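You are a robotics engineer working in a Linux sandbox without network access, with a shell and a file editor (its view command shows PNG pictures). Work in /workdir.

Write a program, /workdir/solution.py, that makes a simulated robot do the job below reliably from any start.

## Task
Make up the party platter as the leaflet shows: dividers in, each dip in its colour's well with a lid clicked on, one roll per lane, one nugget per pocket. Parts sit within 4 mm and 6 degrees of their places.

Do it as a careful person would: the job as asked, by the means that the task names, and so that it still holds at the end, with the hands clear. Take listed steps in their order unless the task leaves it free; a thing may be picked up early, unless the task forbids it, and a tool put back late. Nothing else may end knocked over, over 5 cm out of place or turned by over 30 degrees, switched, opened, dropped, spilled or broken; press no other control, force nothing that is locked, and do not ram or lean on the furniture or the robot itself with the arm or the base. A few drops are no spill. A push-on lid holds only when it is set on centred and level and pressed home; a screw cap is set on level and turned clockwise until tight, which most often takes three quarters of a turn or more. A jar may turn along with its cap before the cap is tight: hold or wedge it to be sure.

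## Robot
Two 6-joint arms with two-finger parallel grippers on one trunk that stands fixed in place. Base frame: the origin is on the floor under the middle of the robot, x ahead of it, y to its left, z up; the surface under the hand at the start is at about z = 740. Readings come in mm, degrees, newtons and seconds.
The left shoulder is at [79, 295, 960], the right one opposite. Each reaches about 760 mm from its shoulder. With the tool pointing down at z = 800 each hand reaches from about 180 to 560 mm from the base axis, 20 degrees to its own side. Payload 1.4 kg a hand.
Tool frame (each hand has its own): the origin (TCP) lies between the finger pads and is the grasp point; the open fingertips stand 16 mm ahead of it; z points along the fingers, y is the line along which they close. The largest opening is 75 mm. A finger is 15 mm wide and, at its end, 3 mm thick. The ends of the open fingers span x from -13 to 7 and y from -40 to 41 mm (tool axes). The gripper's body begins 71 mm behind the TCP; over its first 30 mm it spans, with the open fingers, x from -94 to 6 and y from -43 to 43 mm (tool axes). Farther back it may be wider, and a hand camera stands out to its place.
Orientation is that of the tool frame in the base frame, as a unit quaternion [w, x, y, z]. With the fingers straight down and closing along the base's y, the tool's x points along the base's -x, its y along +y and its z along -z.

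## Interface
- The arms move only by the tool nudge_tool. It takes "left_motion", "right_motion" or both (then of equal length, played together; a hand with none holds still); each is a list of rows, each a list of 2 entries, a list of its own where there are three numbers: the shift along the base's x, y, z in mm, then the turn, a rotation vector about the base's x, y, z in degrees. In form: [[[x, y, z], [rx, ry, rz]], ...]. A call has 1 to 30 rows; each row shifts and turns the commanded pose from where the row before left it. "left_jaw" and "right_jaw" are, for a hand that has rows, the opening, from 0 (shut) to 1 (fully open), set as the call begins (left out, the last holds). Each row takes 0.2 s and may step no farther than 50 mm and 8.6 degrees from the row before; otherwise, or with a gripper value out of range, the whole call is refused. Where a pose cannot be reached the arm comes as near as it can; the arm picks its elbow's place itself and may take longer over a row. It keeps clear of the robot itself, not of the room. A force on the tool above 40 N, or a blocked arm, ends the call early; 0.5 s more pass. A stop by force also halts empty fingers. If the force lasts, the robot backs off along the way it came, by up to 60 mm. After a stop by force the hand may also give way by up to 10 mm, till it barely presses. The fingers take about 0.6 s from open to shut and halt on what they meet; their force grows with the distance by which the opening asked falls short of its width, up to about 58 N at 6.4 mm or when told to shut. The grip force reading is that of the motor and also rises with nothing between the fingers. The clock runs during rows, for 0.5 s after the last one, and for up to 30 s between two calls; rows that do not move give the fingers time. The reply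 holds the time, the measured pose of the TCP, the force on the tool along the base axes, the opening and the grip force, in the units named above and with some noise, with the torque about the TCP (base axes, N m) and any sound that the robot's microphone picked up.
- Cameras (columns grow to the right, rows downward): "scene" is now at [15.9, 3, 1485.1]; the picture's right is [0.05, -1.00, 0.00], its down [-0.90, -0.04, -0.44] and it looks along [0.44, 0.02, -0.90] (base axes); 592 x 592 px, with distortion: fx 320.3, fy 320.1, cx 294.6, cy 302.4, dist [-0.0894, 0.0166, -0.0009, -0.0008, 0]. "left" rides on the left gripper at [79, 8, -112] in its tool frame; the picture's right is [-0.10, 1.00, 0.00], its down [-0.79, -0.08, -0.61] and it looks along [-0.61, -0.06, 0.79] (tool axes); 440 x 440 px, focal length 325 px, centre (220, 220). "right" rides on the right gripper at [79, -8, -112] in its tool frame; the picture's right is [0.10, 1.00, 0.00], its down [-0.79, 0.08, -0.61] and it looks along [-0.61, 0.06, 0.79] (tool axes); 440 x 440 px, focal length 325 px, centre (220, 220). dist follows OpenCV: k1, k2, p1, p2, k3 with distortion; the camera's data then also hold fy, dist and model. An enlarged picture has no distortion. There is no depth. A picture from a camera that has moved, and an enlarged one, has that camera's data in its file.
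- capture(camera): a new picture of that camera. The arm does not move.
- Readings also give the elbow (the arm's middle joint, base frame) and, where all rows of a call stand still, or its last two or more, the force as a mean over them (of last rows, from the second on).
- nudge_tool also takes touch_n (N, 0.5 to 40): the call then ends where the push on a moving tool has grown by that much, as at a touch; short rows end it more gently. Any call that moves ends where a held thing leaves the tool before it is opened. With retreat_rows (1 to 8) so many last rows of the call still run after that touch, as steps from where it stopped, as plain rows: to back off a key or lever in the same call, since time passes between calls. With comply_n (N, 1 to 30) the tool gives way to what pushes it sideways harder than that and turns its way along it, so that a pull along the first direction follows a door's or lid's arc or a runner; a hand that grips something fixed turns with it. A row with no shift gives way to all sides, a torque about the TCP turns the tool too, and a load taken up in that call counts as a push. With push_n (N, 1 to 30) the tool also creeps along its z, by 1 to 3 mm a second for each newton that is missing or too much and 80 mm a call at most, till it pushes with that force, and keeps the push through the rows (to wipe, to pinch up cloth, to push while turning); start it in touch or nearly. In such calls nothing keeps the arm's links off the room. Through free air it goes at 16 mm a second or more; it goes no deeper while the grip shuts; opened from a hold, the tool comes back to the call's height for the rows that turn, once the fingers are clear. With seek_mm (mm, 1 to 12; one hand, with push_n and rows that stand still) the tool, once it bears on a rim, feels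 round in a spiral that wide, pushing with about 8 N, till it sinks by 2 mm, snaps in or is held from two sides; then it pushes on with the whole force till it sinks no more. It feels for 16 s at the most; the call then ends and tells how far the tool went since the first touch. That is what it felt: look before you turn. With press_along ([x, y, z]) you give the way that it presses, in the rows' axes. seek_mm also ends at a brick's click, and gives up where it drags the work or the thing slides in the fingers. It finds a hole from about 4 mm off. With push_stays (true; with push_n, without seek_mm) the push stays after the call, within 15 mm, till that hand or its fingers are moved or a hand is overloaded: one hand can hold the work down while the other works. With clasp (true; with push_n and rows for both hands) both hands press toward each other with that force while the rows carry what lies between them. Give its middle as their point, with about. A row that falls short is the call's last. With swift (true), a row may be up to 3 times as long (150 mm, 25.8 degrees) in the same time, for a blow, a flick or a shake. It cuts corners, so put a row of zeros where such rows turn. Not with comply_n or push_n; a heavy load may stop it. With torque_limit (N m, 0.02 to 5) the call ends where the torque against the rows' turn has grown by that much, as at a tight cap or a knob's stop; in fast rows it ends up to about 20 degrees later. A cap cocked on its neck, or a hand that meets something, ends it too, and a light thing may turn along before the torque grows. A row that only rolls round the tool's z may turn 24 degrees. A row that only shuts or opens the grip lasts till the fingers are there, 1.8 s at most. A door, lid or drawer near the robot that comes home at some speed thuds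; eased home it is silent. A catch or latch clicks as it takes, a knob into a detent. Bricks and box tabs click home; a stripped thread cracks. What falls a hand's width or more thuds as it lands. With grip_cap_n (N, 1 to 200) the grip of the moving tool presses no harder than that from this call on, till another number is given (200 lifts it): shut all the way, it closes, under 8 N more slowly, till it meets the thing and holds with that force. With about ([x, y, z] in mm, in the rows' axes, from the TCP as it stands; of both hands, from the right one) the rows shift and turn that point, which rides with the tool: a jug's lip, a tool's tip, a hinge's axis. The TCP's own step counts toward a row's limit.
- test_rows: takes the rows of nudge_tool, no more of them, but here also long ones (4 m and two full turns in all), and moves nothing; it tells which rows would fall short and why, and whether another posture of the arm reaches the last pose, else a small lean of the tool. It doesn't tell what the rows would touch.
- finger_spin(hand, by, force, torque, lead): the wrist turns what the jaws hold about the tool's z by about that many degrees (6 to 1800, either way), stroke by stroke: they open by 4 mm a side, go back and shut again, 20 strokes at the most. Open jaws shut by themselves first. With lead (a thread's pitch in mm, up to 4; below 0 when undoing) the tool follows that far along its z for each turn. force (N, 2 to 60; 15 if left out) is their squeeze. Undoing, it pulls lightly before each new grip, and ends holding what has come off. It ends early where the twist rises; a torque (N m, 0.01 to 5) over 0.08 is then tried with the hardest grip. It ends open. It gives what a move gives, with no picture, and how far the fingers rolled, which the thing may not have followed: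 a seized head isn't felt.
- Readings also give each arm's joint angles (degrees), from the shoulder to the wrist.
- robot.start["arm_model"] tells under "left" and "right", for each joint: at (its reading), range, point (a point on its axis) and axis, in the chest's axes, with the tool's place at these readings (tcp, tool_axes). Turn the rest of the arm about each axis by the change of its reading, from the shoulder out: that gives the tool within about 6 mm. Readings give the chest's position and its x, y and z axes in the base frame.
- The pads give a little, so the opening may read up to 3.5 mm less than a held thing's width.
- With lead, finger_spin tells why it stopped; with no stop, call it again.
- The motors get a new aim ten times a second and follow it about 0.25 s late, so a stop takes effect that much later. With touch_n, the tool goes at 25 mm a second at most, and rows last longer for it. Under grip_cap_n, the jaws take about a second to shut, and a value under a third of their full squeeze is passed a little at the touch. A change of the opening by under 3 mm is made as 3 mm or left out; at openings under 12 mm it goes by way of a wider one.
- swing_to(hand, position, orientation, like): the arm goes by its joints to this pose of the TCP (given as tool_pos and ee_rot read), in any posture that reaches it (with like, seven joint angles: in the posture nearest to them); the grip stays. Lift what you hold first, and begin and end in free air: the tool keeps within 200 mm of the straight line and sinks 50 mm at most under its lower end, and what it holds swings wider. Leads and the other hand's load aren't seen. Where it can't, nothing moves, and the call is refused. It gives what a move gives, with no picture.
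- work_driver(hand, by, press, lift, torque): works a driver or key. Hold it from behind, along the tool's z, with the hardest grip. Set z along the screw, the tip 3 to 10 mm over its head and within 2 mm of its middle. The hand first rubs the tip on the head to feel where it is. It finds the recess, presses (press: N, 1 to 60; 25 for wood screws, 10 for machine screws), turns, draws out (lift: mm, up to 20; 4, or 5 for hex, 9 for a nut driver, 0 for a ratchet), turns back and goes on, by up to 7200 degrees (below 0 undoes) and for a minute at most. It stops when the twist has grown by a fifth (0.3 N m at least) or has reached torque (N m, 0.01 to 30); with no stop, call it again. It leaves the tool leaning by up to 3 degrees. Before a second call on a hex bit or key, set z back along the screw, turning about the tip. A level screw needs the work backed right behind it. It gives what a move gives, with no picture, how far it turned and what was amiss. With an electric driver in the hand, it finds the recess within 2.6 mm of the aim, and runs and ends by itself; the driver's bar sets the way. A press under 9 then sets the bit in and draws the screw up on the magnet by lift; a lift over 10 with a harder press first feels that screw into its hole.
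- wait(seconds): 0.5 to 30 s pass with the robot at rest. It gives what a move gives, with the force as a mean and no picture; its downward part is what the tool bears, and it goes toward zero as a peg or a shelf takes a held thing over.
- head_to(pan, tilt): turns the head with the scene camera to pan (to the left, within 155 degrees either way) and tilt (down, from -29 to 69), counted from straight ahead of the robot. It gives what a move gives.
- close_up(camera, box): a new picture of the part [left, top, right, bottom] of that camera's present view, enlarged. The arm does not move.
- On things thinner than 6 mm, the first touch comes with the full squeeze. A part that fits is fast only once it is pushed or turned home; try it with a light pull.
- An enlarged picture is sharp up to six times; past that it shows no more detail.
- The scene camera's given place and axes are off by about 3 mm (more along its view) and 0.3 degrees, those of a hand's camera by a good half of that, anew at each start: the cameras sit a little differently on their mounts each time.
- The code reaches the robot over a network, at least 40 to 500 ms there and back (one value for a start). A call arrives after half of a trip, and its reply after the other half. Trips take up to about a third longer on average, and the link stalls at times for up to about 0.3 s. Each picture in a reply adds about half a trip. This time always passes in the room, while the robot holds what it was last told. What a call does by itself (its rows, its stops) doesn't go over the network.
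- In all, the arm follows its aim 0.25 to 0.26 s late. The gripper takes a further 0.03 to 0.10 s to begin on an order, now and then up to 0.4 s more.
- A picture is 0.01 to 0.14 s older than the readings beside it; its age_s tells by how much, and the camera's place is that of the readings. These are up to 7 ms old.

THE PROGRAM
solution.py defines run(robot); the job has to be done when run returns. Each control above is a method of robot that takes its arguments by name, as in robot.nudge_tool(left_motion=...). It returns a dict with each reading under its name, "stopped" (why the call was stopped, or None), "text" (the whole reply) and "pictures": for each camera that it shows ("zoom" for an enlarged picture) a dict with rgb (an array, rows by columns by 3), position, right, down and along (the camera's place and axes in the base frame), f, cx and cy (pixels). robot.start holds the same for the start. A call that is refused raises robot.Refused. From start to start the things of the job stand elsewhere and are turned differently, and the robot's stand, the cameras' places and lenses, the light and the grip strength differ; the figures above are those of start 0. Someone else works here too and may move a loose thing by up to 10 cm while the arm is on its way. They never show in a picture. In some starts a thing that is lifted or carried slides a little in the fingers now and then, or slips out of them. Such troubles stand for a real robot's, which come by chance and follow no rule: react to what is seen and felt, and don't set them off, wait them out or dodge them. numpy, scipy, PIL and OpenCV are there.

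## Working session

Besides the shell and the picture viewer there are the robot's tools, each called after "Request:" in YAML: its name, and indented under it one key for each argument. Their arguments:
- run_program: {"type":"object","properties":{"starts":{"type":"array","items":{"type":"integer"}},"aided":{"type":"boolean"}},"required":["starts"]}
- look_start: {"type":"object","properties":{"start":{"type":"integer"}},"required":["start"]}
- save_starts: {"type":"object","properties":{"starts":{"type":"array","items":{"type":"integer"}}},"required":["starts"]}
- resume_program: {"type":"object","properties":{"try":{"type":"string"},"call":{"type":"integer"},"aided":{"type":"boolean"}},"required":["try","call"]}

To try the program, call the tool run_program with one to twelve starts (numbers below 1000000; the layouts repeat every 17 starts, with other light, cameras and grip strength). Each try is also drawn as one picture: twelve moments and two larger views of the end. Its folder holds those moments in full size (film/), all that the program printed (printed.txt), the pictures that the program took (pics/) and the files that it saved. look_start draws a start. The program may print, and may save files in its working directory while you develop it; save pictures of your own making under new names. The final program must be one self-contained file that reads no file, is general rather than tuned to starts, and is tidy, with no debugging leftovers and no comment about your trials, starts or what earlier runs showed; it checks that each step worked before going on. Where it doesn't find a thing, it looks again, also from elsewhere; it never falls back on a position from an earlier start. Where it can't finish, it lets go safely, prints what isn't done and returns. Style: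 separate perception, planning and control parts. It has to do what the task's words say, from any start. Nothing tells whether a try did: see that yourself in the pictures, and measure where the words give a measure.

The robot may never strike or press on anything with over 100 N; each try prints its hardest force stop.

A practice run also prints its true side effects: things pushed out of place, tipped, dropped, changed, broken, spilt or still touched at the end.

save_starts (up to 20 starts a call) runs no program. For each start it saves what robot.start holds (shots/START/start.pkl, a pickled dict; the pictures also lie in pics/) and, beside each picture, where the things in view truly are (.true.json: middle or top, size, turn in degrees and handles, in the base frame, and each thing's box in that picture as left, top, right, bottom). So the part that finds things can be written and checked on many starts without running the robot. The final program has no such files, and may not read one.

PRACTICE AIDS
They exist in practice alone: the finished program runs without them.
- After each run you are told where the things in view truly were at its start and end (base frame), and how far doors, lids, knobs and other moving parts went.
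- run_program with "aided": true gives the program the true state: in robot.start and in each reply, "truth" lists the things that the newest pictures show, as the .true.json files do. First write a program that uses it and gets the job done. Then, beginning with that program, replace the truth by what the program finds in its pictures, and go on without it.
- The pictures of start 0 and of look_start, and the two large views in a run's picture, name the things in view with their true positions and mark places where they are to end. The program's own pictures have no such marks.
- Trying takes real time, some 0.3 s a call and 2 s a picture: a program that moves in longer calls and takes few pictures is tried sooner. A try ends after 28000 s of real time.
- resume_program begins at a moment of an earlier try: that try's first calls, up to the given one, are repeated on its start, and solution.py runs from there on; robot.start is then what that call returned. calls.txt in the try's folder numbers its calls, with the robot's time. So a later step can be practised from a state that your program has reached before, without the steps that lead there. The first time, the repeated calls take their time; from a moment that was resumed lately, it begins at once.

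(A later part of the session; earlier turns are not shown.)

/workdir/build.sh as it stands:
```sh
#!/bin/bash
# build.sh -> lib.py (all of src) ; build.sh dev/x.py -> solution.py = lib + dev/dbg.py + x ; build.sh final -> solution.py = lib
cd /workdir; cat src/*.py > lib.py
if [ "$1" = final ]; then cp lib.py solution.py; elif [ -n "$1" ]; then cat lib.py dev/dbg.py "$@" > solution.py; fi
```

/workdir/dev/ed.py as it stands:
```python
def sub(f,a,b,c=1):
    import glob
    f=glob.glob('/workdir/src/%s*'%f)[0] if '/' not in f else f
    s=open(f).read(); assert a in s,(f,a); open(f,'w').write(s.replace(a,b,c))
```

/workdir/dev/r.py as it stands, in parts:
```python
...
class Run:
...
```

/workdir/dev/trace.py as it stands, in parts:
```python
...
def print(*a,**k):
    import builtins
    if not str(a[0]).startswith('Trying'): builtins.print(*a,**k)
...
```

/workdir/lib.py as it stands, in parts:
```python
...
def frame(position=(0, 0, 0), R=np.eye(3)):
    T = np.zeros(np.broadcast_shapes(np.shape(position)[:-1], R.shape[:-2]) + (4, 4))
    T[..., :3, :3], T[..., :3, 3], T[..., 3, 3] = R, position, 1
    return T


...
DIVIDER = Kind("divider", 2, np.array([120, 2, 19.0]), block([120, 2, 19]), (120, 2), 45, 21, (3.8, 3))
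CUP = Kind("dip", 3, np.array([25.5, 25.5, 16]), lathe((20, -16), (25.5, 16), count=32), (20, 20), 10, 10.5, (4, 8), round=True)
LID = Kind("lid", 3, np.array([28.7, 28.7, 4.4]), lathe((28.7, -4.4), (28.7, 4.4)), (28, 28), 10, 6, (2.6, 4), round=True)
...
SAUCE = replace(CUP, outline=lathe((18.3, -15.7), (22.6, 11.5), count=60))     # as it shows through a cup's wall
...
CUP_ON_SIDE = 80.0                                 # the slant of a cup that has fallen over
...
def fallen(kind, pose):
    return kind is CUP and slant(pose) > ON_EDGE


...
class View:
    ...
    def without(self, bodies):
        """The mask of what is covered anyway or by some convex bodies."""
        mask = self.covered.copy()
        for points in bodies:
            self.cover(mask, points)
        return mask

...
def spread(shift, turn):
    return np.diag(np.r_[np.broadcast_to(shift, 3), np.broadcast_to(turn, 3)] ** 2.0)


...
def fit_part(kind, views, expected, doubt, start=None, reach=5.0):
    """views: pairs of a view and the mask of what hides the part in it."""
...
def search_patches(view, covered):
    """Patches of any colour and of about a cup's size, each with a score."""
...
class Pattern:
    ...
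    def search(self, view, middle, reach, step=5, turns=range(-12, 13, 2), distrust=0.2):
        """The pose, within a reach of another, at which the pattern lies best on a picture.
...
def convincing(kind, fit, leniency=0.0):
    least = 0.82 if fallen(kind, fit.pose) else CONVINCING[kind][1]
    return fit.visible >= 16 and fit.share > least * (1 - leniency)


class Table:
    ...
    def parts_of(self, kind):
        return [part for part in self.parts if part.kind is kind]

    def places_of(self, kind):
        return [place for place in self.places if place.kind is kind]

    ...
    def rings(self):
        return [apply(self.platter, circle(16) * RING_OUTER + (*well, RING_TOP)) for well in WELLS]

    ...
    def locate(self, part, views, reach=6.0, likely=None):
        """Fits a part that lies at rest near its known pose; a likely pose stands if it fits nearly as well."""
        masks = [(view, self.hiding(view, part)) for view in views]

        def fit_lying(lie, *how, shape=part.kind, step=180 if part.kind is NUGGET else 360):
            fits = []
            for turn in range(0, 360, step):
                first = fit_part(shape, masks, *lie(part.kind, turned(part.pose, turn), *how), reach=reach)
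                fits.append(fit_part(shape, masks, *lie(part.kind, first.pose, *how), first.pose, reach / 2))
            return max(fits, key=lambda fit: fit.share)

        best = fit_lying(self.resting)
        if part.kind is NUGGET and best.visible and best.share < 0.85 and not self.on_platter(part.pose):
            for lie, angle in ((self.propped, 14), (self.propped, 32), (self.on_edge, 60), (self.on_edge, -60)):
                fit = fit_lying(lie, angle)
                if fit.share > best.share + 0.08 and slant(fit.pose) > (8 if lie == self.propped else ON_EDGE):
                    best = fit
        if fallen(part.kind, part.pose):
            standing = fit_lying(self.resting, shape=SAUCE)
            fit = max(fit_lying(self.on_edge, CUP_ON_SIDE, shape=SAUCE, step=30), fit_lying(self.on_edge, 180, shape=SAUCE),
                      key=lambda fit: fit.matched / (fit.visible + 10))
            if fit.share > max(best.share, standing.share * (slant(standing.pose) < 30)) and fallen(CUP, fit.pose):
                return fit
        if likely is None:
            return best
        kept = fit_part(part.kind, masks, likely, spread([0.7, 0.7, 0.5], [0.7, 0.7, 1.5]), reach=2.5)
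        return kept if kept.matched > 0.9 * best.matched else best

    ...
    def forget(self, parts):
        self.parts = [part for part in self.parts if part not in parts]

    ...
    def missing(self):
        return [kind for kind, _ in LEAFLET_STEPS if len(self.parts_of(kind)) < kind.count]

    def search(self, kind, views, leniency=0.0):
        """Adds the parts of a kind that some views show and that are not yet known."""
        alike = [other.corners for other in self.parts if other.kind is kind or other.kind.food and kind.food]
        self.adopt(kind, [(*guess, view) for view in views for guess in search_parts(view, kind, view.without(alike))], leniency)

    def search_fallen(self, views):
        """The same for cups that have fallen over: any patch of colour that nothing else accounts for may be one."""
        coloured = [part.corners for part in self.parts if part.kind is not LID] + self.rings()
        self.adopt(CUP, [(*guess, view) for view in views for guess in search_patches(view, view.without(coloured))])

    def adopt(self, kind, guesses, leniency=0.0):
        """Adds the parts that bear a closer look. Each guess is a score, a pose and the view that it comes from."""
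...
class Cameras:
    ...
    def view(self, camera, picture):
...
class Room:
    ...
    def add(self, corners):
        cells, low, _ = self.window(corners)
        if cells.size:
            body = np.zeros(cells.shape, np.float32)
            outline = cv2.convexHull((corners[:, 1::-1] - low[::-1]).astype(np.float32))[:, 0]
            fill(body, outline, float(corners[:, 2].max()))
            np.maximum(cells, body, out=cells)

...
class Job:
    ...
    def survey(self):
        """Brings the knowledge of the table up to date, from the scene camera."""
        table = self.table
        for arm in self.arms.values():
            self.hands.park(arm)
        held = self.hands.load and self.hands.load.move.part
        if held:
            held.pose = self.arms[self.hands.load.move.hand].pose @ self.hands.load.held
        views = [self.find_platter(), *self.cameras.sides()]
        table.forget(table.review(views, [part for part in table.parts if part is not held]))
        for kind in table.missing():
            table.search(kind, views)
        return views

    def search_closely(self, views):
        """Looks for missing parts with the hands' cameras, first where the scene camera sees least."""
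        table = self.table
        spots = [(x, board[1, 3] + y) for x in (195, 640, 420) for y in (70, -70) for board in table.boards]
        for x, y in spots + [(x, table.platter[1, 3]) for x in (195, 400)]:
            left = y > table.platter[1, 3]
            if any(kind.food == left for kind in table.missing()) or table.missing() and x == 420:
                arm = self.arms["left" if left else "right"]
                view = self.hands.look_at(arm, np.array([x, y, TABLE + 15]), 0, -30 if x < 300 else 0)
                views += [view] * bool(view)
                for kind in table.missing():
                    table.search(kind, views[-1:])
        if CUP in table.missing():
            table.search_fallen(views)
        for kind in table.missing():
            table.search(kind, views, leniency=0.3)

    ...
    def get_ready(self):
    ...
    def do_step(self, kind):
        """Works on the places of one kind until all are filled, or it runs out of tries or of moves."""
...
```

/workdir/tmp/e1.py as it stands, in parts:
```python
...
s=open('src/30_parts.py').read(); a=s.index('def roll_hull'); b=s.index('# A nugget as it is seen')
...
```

```bash
cd /workdir && cp -r src tmp/src_072 && python3 - <<'EOF'
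import sys; sys.path[:0]=['dev']
from ed import *
sub('60','''            fit = max(fit_lying(self.on_edge, CUP_ON_SIDE, shape=SAUCE, step=30), fit_lying(self.on_edge, 180, shape=SAUCE),
                      key=lambda fit: fit.matched / (fit.visible + 10))
''','''            fit = fit_part(SAUCE, masks, part.pose, spread([4, 4, 2], [4, 4, 4]), reach=reach)
            if not convincing(CUP, fit, 0.08):       # seen into its mouth, it fits at many turns: the known one comes first
                fit = max(fit_lying(self.on_edge, CUP_ON_SIDE, shape=SAUCE, step=30), fit_lying(self.on_edge, 180, shape=SAUCE),
                          key=lambda fit: fit.matched / (fit.visible + 10))
''')
sub('60','''    def search_fallen(self, views):
        """The same for cups that have fallen over: any patch of colour that nothing else accounts for may be one."""
        coloured = [part.corners for part in self.parts if part.kind is not LID] + self.rings()
        self.adopt(CUP, [(*guess, view) for view in views for guess in search_patches(view, view.without(coloured))])
''','''    def search_by_colour(self, views):
        """The same for cups, however they lie: any patch of colour that nothing else accounts for may be one."""
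        coloured = [part.corners for part in self.parts if part.kind is not LID] + self.rings()
        self.adopt(CUP, [(*guess, view) for view in views for guess in search_patches(view, view.without(coloured))])

    def search_fallen(self, views):
        """The same for those cups only that have fallen over."""
        known = self.parts_of(CUP)
        self.search_by_colour(views)
        self.forget([cup for cup in self.parts_of(CUP) if cup not in known and not fallen(CUP, cup.pose)])
''')
sub('90','''        table = self.table
        spots = [(x, board''','''        table = self.table
        if CUP in table.missing():
            table.search_fallen(views)
        spots = [(x, board''')
sub('90','''            table.search_fallen(views)
        for kind in table.missing():
            table.search(kind, views, leniency=0.3)''','''            table.search_by_colour(views)
        for kind in table.missing():
            table.search(kind, views, leniency=0.3)''')
EOF
./build.sh; sed -n 1,60p dev/r.py; sed -n 140,156p runs/072_start1034/calls.txt | cut -c1-200; ls runs | tail -30; cat dev/x16.py
```

```text
import sys; sys.path[:0]=['/workdir/dev','/workdir']
from w import *
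class FakeRobot:
    def __init__(s,start): s.start=start
class Run:
    def __init__(s,name):
        import glob; d=min(glob.glob("/workdir/runs/%s*"%name),key=len); s.dir=d
        s.log=pickle.load(open(d+'/log.pkl','rb')); s.dev=pickle.load(open(d+'/dev.pkl','rb')); s.views={v[0]:v for v in s.dev['views']}
    def at(s,n):
        _,cam,st,cov,parts,replies=s.views[n]
        c=Calibration(); c.state=st.copy(); c.covariance=cov.copy(); T=Table(c); T.boards,T.leaflet,T.clips,hues=s.dev['world']
        T.parts=[Part(KINDS[k],p,h) for k,p,h in parts]
        for p,h in zip(T.places,hues): p.hue=h
        arms={h:Arm(FakeRobot(replies[h]),h,c) for h in SIDE}
        pics=s.log[n][2]['pictures']; pic=pics['zoom'] if 'zoom' in pics else pics[cam]
        return T,Cameras(None,arms,T).view(cam,pic),arms
def crop(v,centre,edges,mask=None,r=42,size=300,reach=1.2,img=None,gain=1):
    u=v.project(centre); s=v.scale(centre)*r; k=size/(2*s)
    img=v.rgb if img is None else img
    M=np.array([[k,0,size/2-k*(u[0]-.5)],[0,k,size/2-k*(u[1]-.5)]]); im=(cv2.warpAffine(img.astype(np.float32),M,(size,size),flags=cv2.INTER_CUBIC)*gain).clip(0,255).astype(np.uint8).copy()
    if im.ndim==2: im=np.dstack([im]*3).copy()
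    for e in edges:
        if not len(e.points): continue
        o,vis,f=find_edges(v,e,reach,mask); uv=(v.project(e.points)-u)*k+size/2
        for a,b,c,d in zip(uv,o,vis,f): cv2.circle(im,tuple(int(x) for x in a),1,(0,255,0) if d and abs(b)<.9 else (255,0,0) if c else (0,0,255),-1)
    return im
def nearest(T,xy,kind=None): return min([p for p in T.parts if kind in(None,p.kind)],key=lambda p:norm(p.centre[:2]-xy))
140 379.2 s nudge_tool
141 381.5 s nudge_tool
142 383.2 s nudge_tool
143 384.9 s nudge_tool
144 386.6 s nudge_tool
145 390.5 s nudge_tool
146 393.8 s nudge_tool
147 396.9 s nudge_tool
148 399.8 s nudge_tool
149 400.1 s capture
150 407.4 s nudge_tool
151 408.9 s nudge_tool
152 409.2 s close_up
153 409.9 s close_up
154 410.4 s close_up
155 418.3 s nudge_tool
156 418.7 s capture
065_start1023
065_start1024
065_start1025
065_start1026
065_start1027
065_start1028
065_start1029
066_start1024
067_start1024
068_start1024
069_start1024
070_start1024
071_start1025
071_start1030
071_start1031
071_start1032
071_start1033
071_start1034
071_start1035
071_start1036
071_start1037
071_start1038
072_start1033
072_start1034
072_start1038
072_start1039
072_start1040
072_start314
072_start319
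072_start344

def _work(s):
    s.get_ready(); s.steps_behind.update((DIVIDER,CUP,LID)); s.do_step(ROLL)
Job.work=_work
def _rp2(s):
    T=s.table; print('rolls',[np.round(T.miss(T.occupant(pl),pl),1).tolist() if T.occupant(pl) else None for pl in T.places_of(ROLL)])
Job.report=_rp2
```

```bash
cd /workdir && cat dev/dbg.py dev/trace.py | head -120; ls dev/x*.py; cat dev/x21.py; python3 - <<'EOF'
import pickle,sys
sys.path[:0]=['/workdir/dev','/workdir']
from r import *
R=Run('072_start1034'); print([c.round(3).tolist() for c in R.dev['world'][2]])
EOF
```

```text
import pickle as _pk
np.set_printoptions(precision=1,suppress=True,linewidth=200,floatmode='fixed',sign=' ')
class Log:
    def __init__(s,robot): s.r=robot; s.log=[('start',{},robot.start)]; s.start=robot.start; s.Refused=robot.Refused
    def __getattr__(s,n):
        def f(**k):
            o=getattr(s.r,n)(**k); s.log.append((n,k,o)); return o
        return f
    def save(s): _pk.dump(s.log,open('log.pkl','wb'))
_out=open('out.txt','w')
def say(*a): print(*a,file=_out,flush=True)

# ---- development tracing
import time as _t, traceback as _tb
def _desc(m):
    R=m.grip[:3,:3]; lean=np.degrees(np.arcsin(R[2,1])); tilt=np.degrees(np.arctan2(-R[2,0],-R[2,2])); yaw=np.degrees(np.arctan2(-R[0,1],R[1,1]))
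    return '%s %s(%d,%d)->(%d,%d)%s c%.1f y%d t%d l%d a%d g%d/%d/%d'%(m.hand[0],m.part.kind.name,*m.part.centre[:2],*m.goal[:2,3],'' if m.place else '*',m.cost,round(yaw),round(tilt),round(lean),m.grip[0,3]*(m.part.kind in(ROLL,DIVIDER)),m.width,m.pick_gap,m.release_gap)
def _wrap(cls,name,before=None,after=None):
    f=getattr(cls,name)
    def g(*a,**k):
        c=before(*a,**k) if before else None
        o=f(*a,**k)
        if after: after(o,c,*a,**k)
        return o
    setattr(cls,name,g)
_S={'lag':[],'fits':[],'n':0}
def _n(): return '#%d'%(len(_S['log'].log)-1)
def _tr(part):
    L=_S['log'].log; tr=next((o['truth'] for _,_,o in L[::-1][:3] if o.get('truth')),None)
    if not tr: return ''
    c=[t for t in tr if part.kind.name in t['name'] and norm(np.array(t['centre'])-part.centre)<25]
    if not c: return ''
    t=min(c,key=lambda t:norm(np.array(t['centre'])-part.centre))
    return 'ERR %s yaw %.0f tilt %s'%(part.centre-t['centre'],0 if part.kind.round else wrap(heading(part.pose)-t['yaw']-90*(part.kind is DIVIDER),180),t['tilt'])
def _ap(o,c,s,m,*a): say('  seen',_n(),difference(m.part.pose,c),_S['fit'],_tr(m.part))
def _ab(s,m,*a): say(_n(),'t%d'%s.arms[m.hand].reply['t'],'MOVE',_desc(m)); return m.part.pose
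_wrap(Hands,'approach',_ab,_ap)
_fp=fit_part
def fit_part(kind,views,expected,doubt,start=None,reach=5.0):
    f=_fp(kind,views,expected,doubt,start,reach); _S['lastfit']=(kind.name,f.matched,f.visible); return f
def _loc(o,c,s,part,views,reach=6,likely=None):
    if reach==9 or _S.get('want') is part: _S['fit']=(o.matched,o.visible)
_wrap(Table,'locate',None,_loc)
def _si(o,c,s,v): say('  sight',_n(),v.camera,o,_S['pf'],difference(v.pose,c)[:3]) if not o or _S.get('v') else None
_pf=fit_platter
def fit_platter(*a,**k): f=_pf(*a,**k); _S['pf']=(f.matched,f.visible); return f
_wrap(Table,'sight',lambda s,v:v.pose,_si)
_wrap(Hands,'weigh_up_load',lambda s,p:s.load.held,lambda o,c,s,p:say('  held',_n(),difference(s.load.held,c),_S['lastfit'],'platter',_S.get('pf'),_tr(s.load.move.part)))
def _cd(s,*a): _S['cd']=len(_S['log'].log)
_wrap(Arm,'come_down',_cd,lambda o,c,s,goal,*a:say('  down',_n(),len(_S['log'].log)-_S['cd'],'miss',difference(s.pose,goal),'' if o else 'JAM'))
_wrap(Arm,'shut',None,lambda o,c,s,force:say('  shut',s.gap,s.reply[s.hand+'_finger_force']))
_wrap(Arm,'set_gap',None,lambda o,c,s,gap:say('  gap short',_n(),gap,s.gap) if abs(gap-s.gap)>2 else None)
_wrap(Hands,'clear_tips',lambda s,arm,*a:(arm.pose,_n()),lambda o,c,s,arm,*a:say('  tips up',_n(),difference(arm.pose,c[0])[:3]) if _n()!=c[1] else None)
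_wrap(Arm,'ease_off',lambda s:(s.pose,_n()),lambda o,c,s:say('  EASE',c[1],_n(),difference(s.pose,c[0])[:3]))
def print(*a,**k):
    import builtins
    if not str(a[0]).startswith('Trying'): builtins.print(*a,**k)
_wrap(Arm,'push_down',lambda s,f,**k:s.pose,lambda o,c,s,f,**k:say('  push',f,s.reply.get('heard'),difference(s.pose,c),s.reply[s.hand+'_contact_force'],s.reply['stopped'] or '',s.reply['text'].split('head pan')[1][20:] if k else ''))
def _cp(o,c,s,m): say('  put',_n(),_S['fit'],difference(m.part.pose,s.table.goal(m.place) if m.place else m.goal)[:3],np.array(s.table.miss(m.part,m.place)) if m.place else '',_tr(m.part)); _S['want']=0
_wrap(Hands,'check_put',lambda s,m:_S.update(want=m.part),_cp)
_wrap(Job,'recover',lambda s,e:say(_n(),'SETBACK',e,_S.get('fit')))
_wrap(Job,'survey',None,lambda o,c,s:say(_n(),'survey',[len(s.table.parts_of(k)) for k,_ in LEAFLET_STEPS]))
_wrap(Hands,'look_at',None,lambda o,c,s,arm,t,*a:say(_n(),'look',arm.hand,t,bool(o)) if not o or _S.get('ready') else None)
def _rd(o,c,s): _S['ready']=1; say('ready',[len(s.table.parts_of(k)) for k,_ in LEAFLET_STEPS],'platter',s.calibration.state[30:],'offsets',s.calibration.state[9:12],s.calibration.state[21:24])
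_wrap(Job,'get_ready',None,_rd)
_wrap(Table,'review',None,lambda o,c,s,v,p:say('  gone',_n(),[(q.kind.name,q.centre) for q in o]) if o else None)
def _fo(o,c,s,path,speed,gap=None,rest=2): _S['lag'].append((s.hand,c[0],np.array(path),s.joints,c[1],s.lead,speed,len(_S['log'].log)-1))
_wrap(Arm,'follow',lambda s,*a,**k:(s.joints,s.lead),_fo)
def _se(o,c,s,*a,**k):
    x={k:v for k,v in s.reply.items() if k.split('_')[0].split()[0] not in('left','right','chest','head','t','text','truth','pictures') and v}
    if x: say('  reply',_n(),x)
_wrap(Arm,'send',None,_se)
def _cv(o,c,s,camera,picture): _S.setdefault('views',[]).append((len(_S['log'].log)-1,camera,s.table.calibration.state.copy(),s.table.calibration.covariance.copy(),[(p.kind.name,p.pose,p.hue) for p in s.table.parts],{h:a.reply for h,a in s.arms.items()}))
_wrap(Cameras,'view',None,_cv)
def _rp(s):
    T=s.table; _S['world']=(T.boards,T.leaflet,T.clips,[p.hue for p in T.places])
    say('END',_n(),'t',s.arms['left'].reply['t'],[(pl.kind.name[0],*np.round(T.miss(T.occupant(pl),pl),1).tolist()) if T.occupant(pl) else None for pl in T.places]); say('platter',s.calibration.state[30:])
_wrap(Job,'report',_rp)
_wrap(Job,'__init__',None,lambda o,c,s,r:_S.update(job=s))
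_run=run
def run(robot):
    robot=_S['log']=Log(robot); t0=_t.time()
    try: _run(robot)
    except Exception: say(_tb.format_exc()); print('CRASH',_tb.format_exc()[-600:])
    finally:
        T=_S['job'].table; say('real %.0f s'%(_t.time()-t0)); robot.save(); _pk.dump({'lag':_S['lag'],'views':_S.get('views'),'world':(T.boards,T.leaflet,T.clips,[p.hue for p in T.places])},open('dev.pkl','wb'))
dev/x0.py
dev/x1.py
dev/x10.py
dev/x11.py
dev/x12.py
dev/x13.py
dev/x14.py
dev/x15.py
dev/x16.py
dev/x17.py
dev/x18.py
dev/x19.py
dev/x2.py
dev/x20.py
dev/x21.py
dev/x3.py
dev/x3a.py
dev/x3b.py
dev/x3c.py
dev/x4.py
dev/x5.py
dev/x6.py
dev/x7.py
dev/x8.py
dev/x9.py

_rng=np.random.default_rng(1)
_gr=Hands.gropings
def _gropings(s,part,tool):
    if part.kind is not LID or not s.load.move.place:
        yield from _gr(s,part,tool); return
    arm=s.arms[s.load.move.hand]; facing=rz(heading(tool))
    rng=np.random.default_rng(int(abs(part.centre[0])*100))
    for x in rng.permutation([-2.0,-1.3,-0.6,1.3,2.0,2.7])[:4]:
        yield facing@[x,0,0]+UP*0.8,-99
        say('  SCAN %.1f above %.1f lean %s tilt %.0f'%(x,_S['last']+0.8,(-part.pose[:3,2]@facing)[:2]/DEG,np.degrees(np.arccos(-tool[2,2]))))
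    s.LID_AIM=np.array([0.7+rng.choice([-3,3]),0,0]); say('  AIM',s.LID_AIM)
    for a,sl in _gr(s,part,tool):
        say('  try',a@facing,sl); yield a,sl
Hands.gropings=_gropings
_wrap(Hands,'lower',None,lambda o,c,s,g:_S.update(last=o))
def _work(s):
    s.get_ready()
    for k in (DIVIDER,CUP,LID): s.do_step(k); s.steps_behind.add(k)
Job.work=_work
def _rp2(s):
    T=s.table; print('lids',[(pl.clicked,pl.tries) for pl in T.places_of(LID)])
Job.report=_rp2
[[[1.0, -0.001, 0.0, 335.363], [0.001, 1.0, 0.0, -292.102], [0.0, 0.0, 1.0, 767.0], [0.0, 0.0, 0.0, 1.0]], [[1.0, -0.001, 0.0, 348.91], [0.001, 1.0, 0.0, -338.464], [0.0, 0.0, 1.0, 767.0], [0.0, 0.0, 0.0, 1.0]]]
```

```bash
cd /workdir && cat src/80_arm.py src/20_robot.py
```

```text
# ======================================================================================
# Control: one arm
# ======================================================================================

class Setback(Exception):
    """A step did not go as planned; the job looks again and tries anew."""


class Arm:
    """Moves one arm to true poses, making up for its errors and for the friction in its joints."""
    STILL = [[0.0, 0.0, 0.0], [0.0, 0.0, 0.0]]
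    FRICTION = np.array([0.1, 0.3, 0.1, 0.14, 0.15, 0.14])     # how far a joint's aim leads it while it turns
    CHANCE = np.array([0.3, 0.2, 0.55, 0.55, 0.3, 0.3])        # the share of a joint's miss that will not recur
    JAMMED = 4.0

    def __init__(self, robot, hand, calibration):
        self.robot, self.hand, self.calibration = robot, hand, calibration
        self.reply, self.lead, self.heard = robot.start, np.zeros(6), ""

    @property
    def model(self):
        return self.calibration.arm(self.hand)

    @property
    def joints(self):
        """The joints' readings, refined by that of the tool's position, which is finer."""
        q = np.delete(self.reply[self.hand + "_joint angles"], 2)
        tool, *nudged = forward(self.hand, q + np.vstack([np.zeros(6), np.eye(6) / 10]))[:, :3, 3]
        J = (nudged - tool).T * 10
        return q + J.T @ np.linalg.solve(J @ J.T + 2 * np.eye(3), self.reply[self.hand + "_tool_pos"] - tool)

    @property
    def pose(self):
        return self.model.true_pose(self.joints)

    @property
    def gap(self):
        return float(self.reply[self.hand + "_finger_gap"])

    @property
    def grips(self):
        return self.gap > 1.2

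    @property
    def squeeze(self):
        return float(self.reply[self.hand + "_finger_force"])

    @property
    def clicked(self):
        return "snap" in self.heard or "click" in self.heard

    def call(self, rows, **options):
        try:
            self.reply = self.robot.nudge_tool(**{self.hand + "_motion": rows}, **options)
        except self.robot.Refused as refusal:
            raise Setback(f"a move of the {self.hand} arm was refused: {refusal}") from refusal
        self.heard += str(self.reply.get("heard") or "")

    def send(self, rows, gap=None, **options):
        if gap is not None:
            options[self.hand + "_jaw"] = float(np.clip(gap / FULL_GAP, 0, 1))
        for first in range(0, len(rows), 30):
            self.call(rows[first:first + 30], **options)
            if self.reply["stopped"] or "out of reach" in self.reply["text"]:
                self.lead = np.zeros(6)
                raise Setback(f"the {self.hand} arm was stopped: {self.reply['stopped'] or 'out of reach'}")

    def follow(self, path, speed, gap=None, rest=2):
        """Takes the arm through a list of joint angles, at most `speed` mm in a row, and lets it come to rest."""
        if np.isnan(path).any():
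            raise Setback(f"the {self.hand} arm does not reach")
        q, lead = self.joints, self.lead
        aims = [q + lead]
        for target in path:
            lead = lead + ramp(abs(target - q), 0.03, 0.15) * (self.FRICTION * np.sign(target - q) - lead)
            aims += [q + lead] * (len(aims) == 1 and len(path) > 1) + [target + lead]
            q = target
        poses = [forward(self.hand, aims[0])]
        for a, b in zip(aims, aims[1:]):
            shift, turn = np.linalg.norm(difference(forward(self.hand, b), poses[-1]).reshape(2, 3), axis=1)
            count = int(max(shift, turn * 3, turn * speed / 7, abs(b - a)[2] * 7) / speed) + 1
            poses += list(forward(self.hand, np.linspace(a, b, count + 1)[1:]))
        rows = [difference(b, a).reshape(2, 3).tolist() for a, b in zip(poses, poses[1:])]
        self.send(rows + [self.STILL] * rest, gap)
        self.lead = lead + self.CHANCE * np.clip(q - self.joints, -1.5, 1.5)

    def line_to(self, goal):
        """The joint angles along a straight line to a pose."""
        model, here = self.model, self.pose
        way = difference(goal, here)
        count = int(max(norm(way[:3]) / 6, norm(way[3:]) / 2)) + 1
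        return np.array([model.joints(changed(here, way * k / count)) for k in range(1, count + 1)])

    def glide(self, goal, speed=7.0, rest=2):
        self.follow(self.line_to(goal), speed, rest=rest)

    def above(self, goal, way=UP):
        return float((self.pose - goal)[:3, 3] @ way)

    def back_off(self, goal, rest=2):
        """Rises to a pose, even if the command has sunk far beyond what the tool was pressing on."""
        for _ in range(5):
            self.glide(goal, rest=rest)
            if self.above(goal) > -8:
                return
        raise Setback(f"the {self.hand} hand does not come free")

    def ease_off(self):
        """Raises the command till the tool no longer bears on what holds it up."""
        rest = self.pose
        for _ in range(8):
            if self.above(rest) < 0.6:
                self.glide(shifted(self.pose, UP * 1.5), 3)

    def come_down(self, goal, way, entry, points, tolerance):
        """Comes down on a pose in stages, each of which makes up for the miss of the one before.

        It passes the height `entry` only once some points of the tool are in line within a tolerance,
        and it stops where the tool is held up. Tells whether it got there.
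        """
        for height in (15, 9, 5.5, 3.5, 3, 2.5, 2.5, 2.5, 2.5):
            self.glide(shifted(goal, way * (entry + height)), 7 if height > 10 else 3)
            off = np.cross(apply(self.pose, points) - apply(goal, points), way)
            if height < 4 and np.linalg.norm(off, axis=1).max() < tolerance:
                break
        for height in np.linspace(entry, 0, int(entry / 7) + 3)[1:]:
            for _ in range(2):
                self.glide(shifted(goal, way * height), 3)
                if self.above(goal, way) < height + (self.JAMMED if height else 1.5):
                    break
            if self.above(goal, way) > height + self.JAMMED:
                return False
        return True

    def set_gap(self, gap):
        self.send([self.STILL] * 6, gap)

    def trim_gap(self, gap):
        """Sets the opening closely; a small change goes by way of a narrower one."""
        if 0.7 < abs(self.gap - gap) < JAW_STEP + 0.5:
            self.set_gap(gap - 2.5 * JAW_STEP)
        if abs(self.gap - gap) > 0.7:
            self.set_gap(gap)

    def shut(self, force):
        self.send([self.STILL] * 9, 0, grip_cap_n=force)

    def push_down(self, force, **options):
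        self.call([self.STILL] * 10, push_n=force, press_along=[0, 0, -1], **options)
        self.lead = np.zeros(6)

    def feel_in(self):
        """Feels round for the opening on whose rim the load stands."""
        self.push_down(9, seek_mm=3.5)


# ======================================================================================
# The robot's build
# ======================================================================================

SIDE = {"left": -1, "right": 1}
JOINT_LOW = np.array([-148.0, -88, 32, -87, 4, -116])
JOINT_HIGH = np.array([173.0, 118, 170, 87, 176, 116])
UPPER_ARM, FOREARM, WRIST_LINK = 264.0, np.array([-60.0, 0, 245]), 74.0
WRIST_TO_TCP = np.array([44.0, 0, 166.25])
FULL_GAP = 75.0
FINGER_TIP = 16.0
PAD_GIVE = 1.0
JAW_STEP = 3.0                 # the least by which the opening changes

# A finger as the hand's camera sees it; y counts outward from the pad.
FINGER_OUTLINE = np.array([[5.5, 0.6, 15.6], [8.8, 1.7, 11.3], [8.5, 4.4, -4.6], [8.3, 12.8, -29.7],
                           [9.4, 22, -53], [8.2, 24, -64.8], [-60, 3, -70], [-41.2, 2, -25.2],
                           [-15.5, 0.7, 2.4], [-6.8, 0.8, 14]])
PLATE_LOW, PLATE_HIGH = np.array([-110.0, -430, 796]), np.array([160.0, 430, 857])   # the arms stand on it


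def shoulder(hand):
    return np.array([60.0, -300.0 * SIDE[hand], 960.0])


def pointing(yaw=0.0, tilt=0.0, lean=0.0):
    """Fingers down, tilted away from the camera's side and leaning along the closing line."""
    return rz(yaw) @ rx(lean) @ ry(180 - tilt)


def camera_mount(hand):
    s = -SIDE[hand]
    axes = np.array([[-0.0975 * s, 0.9952, 0], [-0.7872, -0.077 * s, -0.6119], [-0.609, -0.0598 * s, 0.7909]])
    return frame([79, 7.7 * s, -112.5], rot(rotvec(axes.T)))


def chain(hand, q):
    """The joints' origins from the shoulder to the wrist, and the tool's pose."""
    s, q = SIDE[hand], np.moveaxis(q, -1, 0)
    R = rz(s * q[0])
    points = [shoulder(hand) + R @ [20, 0, 0]]
    for angle, link in zip(q[1:4], (UPPER_ARM * UP, FOREARM, WRIST_LINK * UP)):
        R = R @ ry(angle)
        points.append(points[-1] + R @ link)
    R = R @ rx(s * (q[4] - 90)) @ rz(s * q[5])
    return np.array(points), frame(points[-1] + R @ WRIST_TO_TCP, R)


def forward(hand, q):
    return chain(hand, q)[1]


def solve_joints(hand, T):
    """Joint angles for one tool pose or a stack of them; NaN where the arm is too short."""
    s = SIDE[hand]
    R = T[..., :3, :3]
    w = T[..., :3, 3] - R @ WRIST_TO_TCP - shoulder(hand)
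    azimuth = np.arctan2(w[..., 1], w[..., 0])
    c, n = np.cos(azimuth)[..., None], np.sin(azimuth)[..., None]
    ahead, across = c * R[..., 0, :] + n * R[..., 1, :], c * R[..., 1, :] - n * R[..., 0, :]
    pitch = np.arctan2(ahead[..., 2], R[..., 2, 2]) % (2 * np.pi)
    r = np.hypot(w[..., 0], w[..., 1]) - 20 - WRIST_LINK * np.sin(pitch)
    z = w[..., 2] - WRIST_LINK * np.cos(pitch)
    length = norm(FOREARM)
    cosine = (r * r + z * z - UPPER_ARM ** 2 - length ** 2) / (2 * UPPER_ARM * length)
    bend = np.arccos(np.where(abs(cosine) <= 1, cosine, np.nan))
    q2 = np.arctan2(r, z) - np.arctan2(length * np.sin(bend), UPPER_ARM + length * np.cos(bend))
    q3 = bend + np.arctan2(-FOREARM[0], FOREARM[2])
    q5 = np.pi / 2 - s * np.arcsin(np.clip(across[..., 2], -1, 1))
    q6 = s * np.arctan2(across[..., 0], across[..., 1])
    return np.stack([s * azimuth, q2, q3, pitch - q2 - q3, q5, q6], -1) / DEG


def droop(hand, q):
    """How far the hand's weight bends each joint beyond its reading; it also takes up the play in the wrist."""
    points, tool = chain(hand, q)
    R = rz(SIDE[hand] * q[..., 0])
    axes = [R[..., 1]] * 3 + [SIDE[hand] * (R @ ry(q[..., 1:4].sum(-1)))[..., 0]]
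    levers = (np.cross(UP, points[-1] + tool[..., :3, :3] @ [2, 0, 55] - points) * axes).sum(-1).T
    bend = levers * [0.0017, -0.0023, 0.004, 0.008] + [-0.14, 0.89, -0.27, 0]
    return (bend + np.tanh(levers / 8) * [0, 0, 0.16, 0.08]) @ np.eye(6)[1:5]


class ArmModel:
    """Links an arm's readings to its true pose, given its twelve errors.

    These are an offset on each joint, a shift of the arm as a whole and a shift of its camera.
    The readings are trimmed so that the joints' offsets do not move the tool straight ahead of
    the shoulder.
    """
    DOUBT = [0.3] * 3 + [2.1] * 3 + [0.7] * 3 + [1.4] * 3

    def __init__(self, hand, errors):
        self.hand, self.offsets = hand, errors[:6]
        ahead = frame(shoulder(hand) + [340, 0, -160], pointing())
        trim = ahead[:3, 3] - forward(hand, solve_joints(hand, ahead) + self.offsets)[:3, 3]
        root = shoulder(hand) + trim + errors[6:9] + [0.1, 0.5 * SIDE[hand], -2.9]
        self.base = frame(root, ry(-1.0)) @ frame(-shoulder(hand))
        self.mount = shifted(camera_mount(hand), errors[9:])

    def true_pose(self, read):
        q = read + self.offsets
        return self.base @ forward(self.hand, q + droop(self.hand, q))

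    def joints(self, true):
        """The readings at one true pose or a stack of them; NaN where the arm is too short."""
        bent = solve_joints(self.hand, inverse(self.base) @ true)
        return bent - droop(self.hand, bent - droop(self.hand, bent)) - self.offsets
```

```bash
cd /workdir && cat > dev/x22.py <<'EOF'

def _work(s):
    s.get_ready()
    s.table.clips=[frame((335.4,-292.1,767)),frame((348.9,-338.5,767))]
    s.steps_behind.add(DIVIDER)
    for k in (CUP,LID): s.do_step(k); s.steps_behind.add(k)
Job.work=_work
def _rp2(s):
    T=s.table; print('lids',[(pl.clicked,pl.tries) for pl in T.places_of(LID)])
Job.report=_rp2
EOF
./build.sh dev/trace.py dev/x22.py
```

```text
(no output)
```

Request:
resume_program:
  try: "072_start1034"
  call: 151

```text
start 1034: the program ran to its end; ended at 1273 s after 328 calls; force stops 0; side effects: none; picture: runs/073_start1034/film.png
truly, at the start (base frame, mm): party platter middle [352.0, 108.0, 755.0], turned -85.0 degrees; platter divider middle [345.0, -293.0, 767.0], turned -90.0 degrees; platter divider middle [345.0, -339.0, 767.0], turned -90.0 degrees; golden spring roll middle [192.0, 492.0, 760.0], turned -85.0 degrees; golden spring roll middle [250.0, 500.0, 760.0], turned -90.0 degrees; golden spring roll middle [308.0, 496.0, 760.0], turned -87.0 degrees; golden spring roll middle [366.0, 503.0, 760.0], turned -91.0 degrees; golden spring roll middle [424.0, 499.0, 760.0], turned -86.0 degrees; golden spring roll middle [482.0, 507.0, 760.0], turned -89.0 degrees; golden nugget middle [178.0, 354.0, 759.0], turned -97.0 degrees; golden nugget middle [254.0, 371.0, 759.0], turned -94.0 degrees; golden nugget middle [312.0, 365.0, 759.0], turned 94.0 degrees; golden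 nugget middle [370.0, 374.0, 759.0], turned -85.0 degrees; golden nugget middle [428.0, 342.0, 759.0], turned -101.0 degrees; golden nugget middle [579.0, 420.0, 751.0], turned 125.0 degrees; chilli dip cup middle [352.0, -155.0, 764.0], turned 84.0 degrees
truly, at the end (base frame, mm): party platter middle [352.0, 108.0, 755.0], turned -85.0 degrees; platter divider middle [356.0, 66.0, 765.0], turned -85.0 degrees; platter divider middle [348.0, 150.0, 765.0], turned -85.0 degrees; golden spring roll middle [192.0, 492.0, 760.0], turned -85.0 degrees; golden spring roll middle [250.0, 500.0, 760.0], turned -90.0 degrees; golden spring roll middle [308.0, 496.0, 760.0], turned -87.0 degrees; golden spring roll middle [366.0, 503.0, 760.0], turned -91.0 degrees; golden spring roll middle [424.0, 499.0, 760.0], turned -86.0 degrees; golden spring roll middle [482.0, 507.0, 760.0], turned -89.0 degrees; golden nugget middle [178.0, 354.0, 759.0], turned -97.0 degrees; golden nugget middle [254.0, 371.0, 759.0], turned -94.0 degrees; golden nugget middle [312.0, 365.0, 759.0], turned 94.0 degrees; golden nugget middle [370.0, 374.0, 759.0], turned -85.0 degrees; golden nugget middle [428.0, 342.0, 759.0], turned -101.0 degrees; golden nugget middle [579.0, 420.0, 751.0], turned 125.0 degrees; chilli dip cup middle [274.0, 101.0, 762.0], turned 88.0 degrees
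lids [(True, 1), (True, 1), (True, 1)]
```

```bash
cd /workdir && cat runs/073_start1034/out.txt | cut -c1-170 | head -90
```

```text
#34 survey [2, 1, 3, 5, 5]
ready [2, 3, 3, 6, 6] platter [ 353.7  108.9    5.0] offsets [ 2.1 -2.1 -0.8] [ 1.2  0.5  1.6]
#61 t589 MOVE r dip(301,-83)->(325,-300)* c0.2 y90 t-10 l0 a0 g51/66/60
  seen #63 [  3.5 -10.1  -6.4   4.3   0.5   0.7] (58, 64) 
#63 t599 MOVE r dip(305,-93)->(325,-300)* c0.5 y90 t-15 l0 a0 g51/66/60
  seen #65 [ 0.2  0.0 -0.6  1.0  0.1  0.2] (74, 81) 
  down #77 10 miss [-0.7  0.0 -1.3  0.0  0.1 -0.0] 
  shut 49.6 8.9
  held #81 [-1.6  1.0 10.8 -1.4  2.7 -0.3] ('dip', 82, 82) platter (33, 52) 
  down #88 7 miss [-0.9 -0.3 -1.1 -0.1  0.2  0.1] 
  put #91 (87, 87) [-0.0 -0.6 -0.8]  
#91 t659 MOVE r dip(324,-300)->(431,115) c1.6 y75 t30 l0 a0 g50/65/59
  seen #93 [ 0.3 -0.9  0.3  1.0 -0.3  0.1] (65, 69) 
  down #100 7 miss [ 1.0  0.0  0.4 -0.1 -0.1 -0.0] 
  shut 49.6 13.8
  held #105 [ 1.3 -0.4 -0.5 -0.4  0.7 -0.1] ('dip', 97, 99) platter (99, 101) 
  down #113 8 miss [ 0.6 -0.7  0.8 -0.2  0.1  0.1] 
  gone #116 [('dip', array([ 334.0,  129.9,  772.5]))]
  gone #117 [('dip', array([ 334.0,  129.9,  772.5]))]
#117 SETBACK something near the dip has been moved (107, 116)
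  gone #122 [('dip', array([ 535.4, -190.4,  762.7])), ('dip', array([ 334.1,  129.8,  772.5]))]
#122 survey [2, 2, 3, 6, 6]
#124 look right [ 195.0 -160.1  755.0] True
#126 look right [ 195.0 -300.1  755.0] True
#128 look right [ 640.0 -160.1  755.0] True
#130 look right [ 640.0 -300.1  755.0] True
#133 look left [ 420.0  512.9  755.0] True
#136 look right [ 420.0 -160.1  755.0] True
#139 look left [ 420.0  372.9  755.0] True
#142 look right [ 420.0 -300.1  755.0] True
#144 look right [ 195.0  109.2  755.0] True
#146 look right [ 400.0  109.2  755.0] True
#146 t811 MOVE r dip(535,-190)->(325,-300)* c17.9 y-90 t105 l0 a0 g51/66/60
  seen #148 [  1.0  -2.7  -1.5 -25.0 -72.5   6.5] (60, 60) 
#148 t822 MOVE r dip(536,-192)->(353,109) c1.4 y-45 t25 l0 a0 g51/66/60
  seen #150 [ 0.5 -0.9 -0.4  0.4 -0.0  1.0] (60, 60) 
  down #158 8 miss [ 0.5  0.2  1.0 -0.2 -0.1 -0.2] 
  shut 49.6 9.4
  held #162 [ 0.8  0.6  0.2 -2.4 -0.2  1.2] ('dip', 61, 81) platter (154, 163) 
  down #170 8 miss [-0.2 -0.5  1.0 -0.0 -0.1 -0.0] 
  put #173 (93, 112) [-0.4  0.1  0.8] [ 0.9  1.9] 
#173 t793 MOVE l dip(266,110)->(276,102) c0.7 y-90 t0 l0 a0 g51/60/60
#177 SETBACK the dip is not where it was (19, 73)
#181 survey [2, 3, 3, 6, 6]
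#181 t889 MOVE r dip(353,-153)->(276,102) c0.1 y75 t5 l0 a0 g50/65/59
  seen #183 [-1.3 -0.1 -0.1 -1.6 -1.9 -0.0] (83, 91) 
  down #191 8 miss [ 0.4  0.3 -0.5 -0.1 -0.0  0.1] 
  shut 49.6 10.7
  held #196 [ 1.5 -0.8 -0.5  0.0  0.7  0.1] ('dip', 112, 125) platter (123, 128) 
  down #205 9 miss [-0.2 -0.3  0.4  0.1 -0.1 -0.0] 
  put #208 (116, 120) [-0.5 -0.3  1.3] [ 1.4  1.5] 
#213 survey [2, 3, 3, 6, 6]
#213 t902 MOVE l lid(241,-224)->(431,115) c2.4 y-90 t25 l0 a0 g57/72/66
  seen #216 [ 1.3 -0.4  0.1  0.2  0.4 -0.0] (120, 120) 
  down #223 7 miss [ 0.1 -0.6 -1.7  0.0 -0.0  0.1] 
  tips up #224 [-0.2 -0.1  2.6]
  shut 57.0 5.9
  held #228 [ 1.2  0.3 -1.1 -0.9 -0.1  0.4] ('lid', 69, 107) platter (58, 66) 
  down #234 6 miss [-0.7  0.0 -0.5 -0.1  0.2 -0.0] 
  put #237 (80, 80) [-1.7  1.0  0.3] [ 2.0  0.8] 
  down #244 6 miss [ 0.2 -0.3 -0.7 -0.2  0.0  0.1] 
  push 12 None [ 0.2 -0.3 -4.2 -0.1 -0.0  0.0] [1.6, -0.4, 11.3]  
  push 22 snap [ 0.0 -0.3 -2.5 -0.5  0.1 -0.1] [-2.8, 1.8, 20.0]  
#249 t977 MOVE r lid(337,-224)->(353,109) c0.2 y-60 t0 l0 a0 g56/71/65
  seen #252 [-1.6 -0.2 -0.4 -0.4  0.2 -0.1] (120, 120) 
  down #260 7 miss [ 0.1  0.3 -0.1  0.1 -0.2  0.1] 
  shut 57.0 7.3
  held #265 [ 1.6  0.5  1.7 -0.3  2.8  0.0] ('lid', 95, 107) platter (111, 124) 
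  down #272 7 miss [ 0.5  0.6  1.5  0.1  0.0 -0.1] 
  put #275 (116, 120) [-0.0  0.9  0.2] [ 1.0  1.1] 
  down #284 6 miss [-0.3  0.2 -0.4  0.0 -0.0  0.2] 
  push 12 None [ 0.4 -1.0 -4.4 -0.1  0.1 -0.4] [-3.2, 2.3, 13.0]  
  push 22 snap [ 0.1 -0.3 -2.2 -0.4  0.3 -0.1] [-1.7, 2.4, 21.0]  
#289 t1139 MOVE r lid(444,-136)->(275,102) c0.5 y-30 t0 l0 a0 g56/71/62
  seen #292 [-1.1  0.0 -0.1  0.3  0.2  0.0] (115, 120) 
  down #298 6 miss [ 0.7  0.2  0.0  0.1 -0.1 -0.0] 
  shut 57.0 7.9
  held #302 [-0.0 -0.2 -0.1  1.1 -0.5  0.0] ('lid', 67, 86) platter (92, 97) 
  down #308 6 miss [ 0.7  0.4  1.0  0.1 -0.2 -0.0] 
  put #311 (120, 120) [-1.5  1.0  1.2] [ 2.2  0.5] 
  down #320 6 miss [ 0.0 -0.2  0.8 -0.2  0.2  0.2] 
  push 12 None [-0.4 -0.4 -6.2 -0.4  0.3  0.0] [-2.0, 2.0, 13.1]  
  push 22 snap [ 0.2  0.1 -2.2 -0.5  0.5  0.2] [-0.9, 1.9, 24.0]  
#328 survey [2, 3, 3, 6, 6]
real 439 s
```

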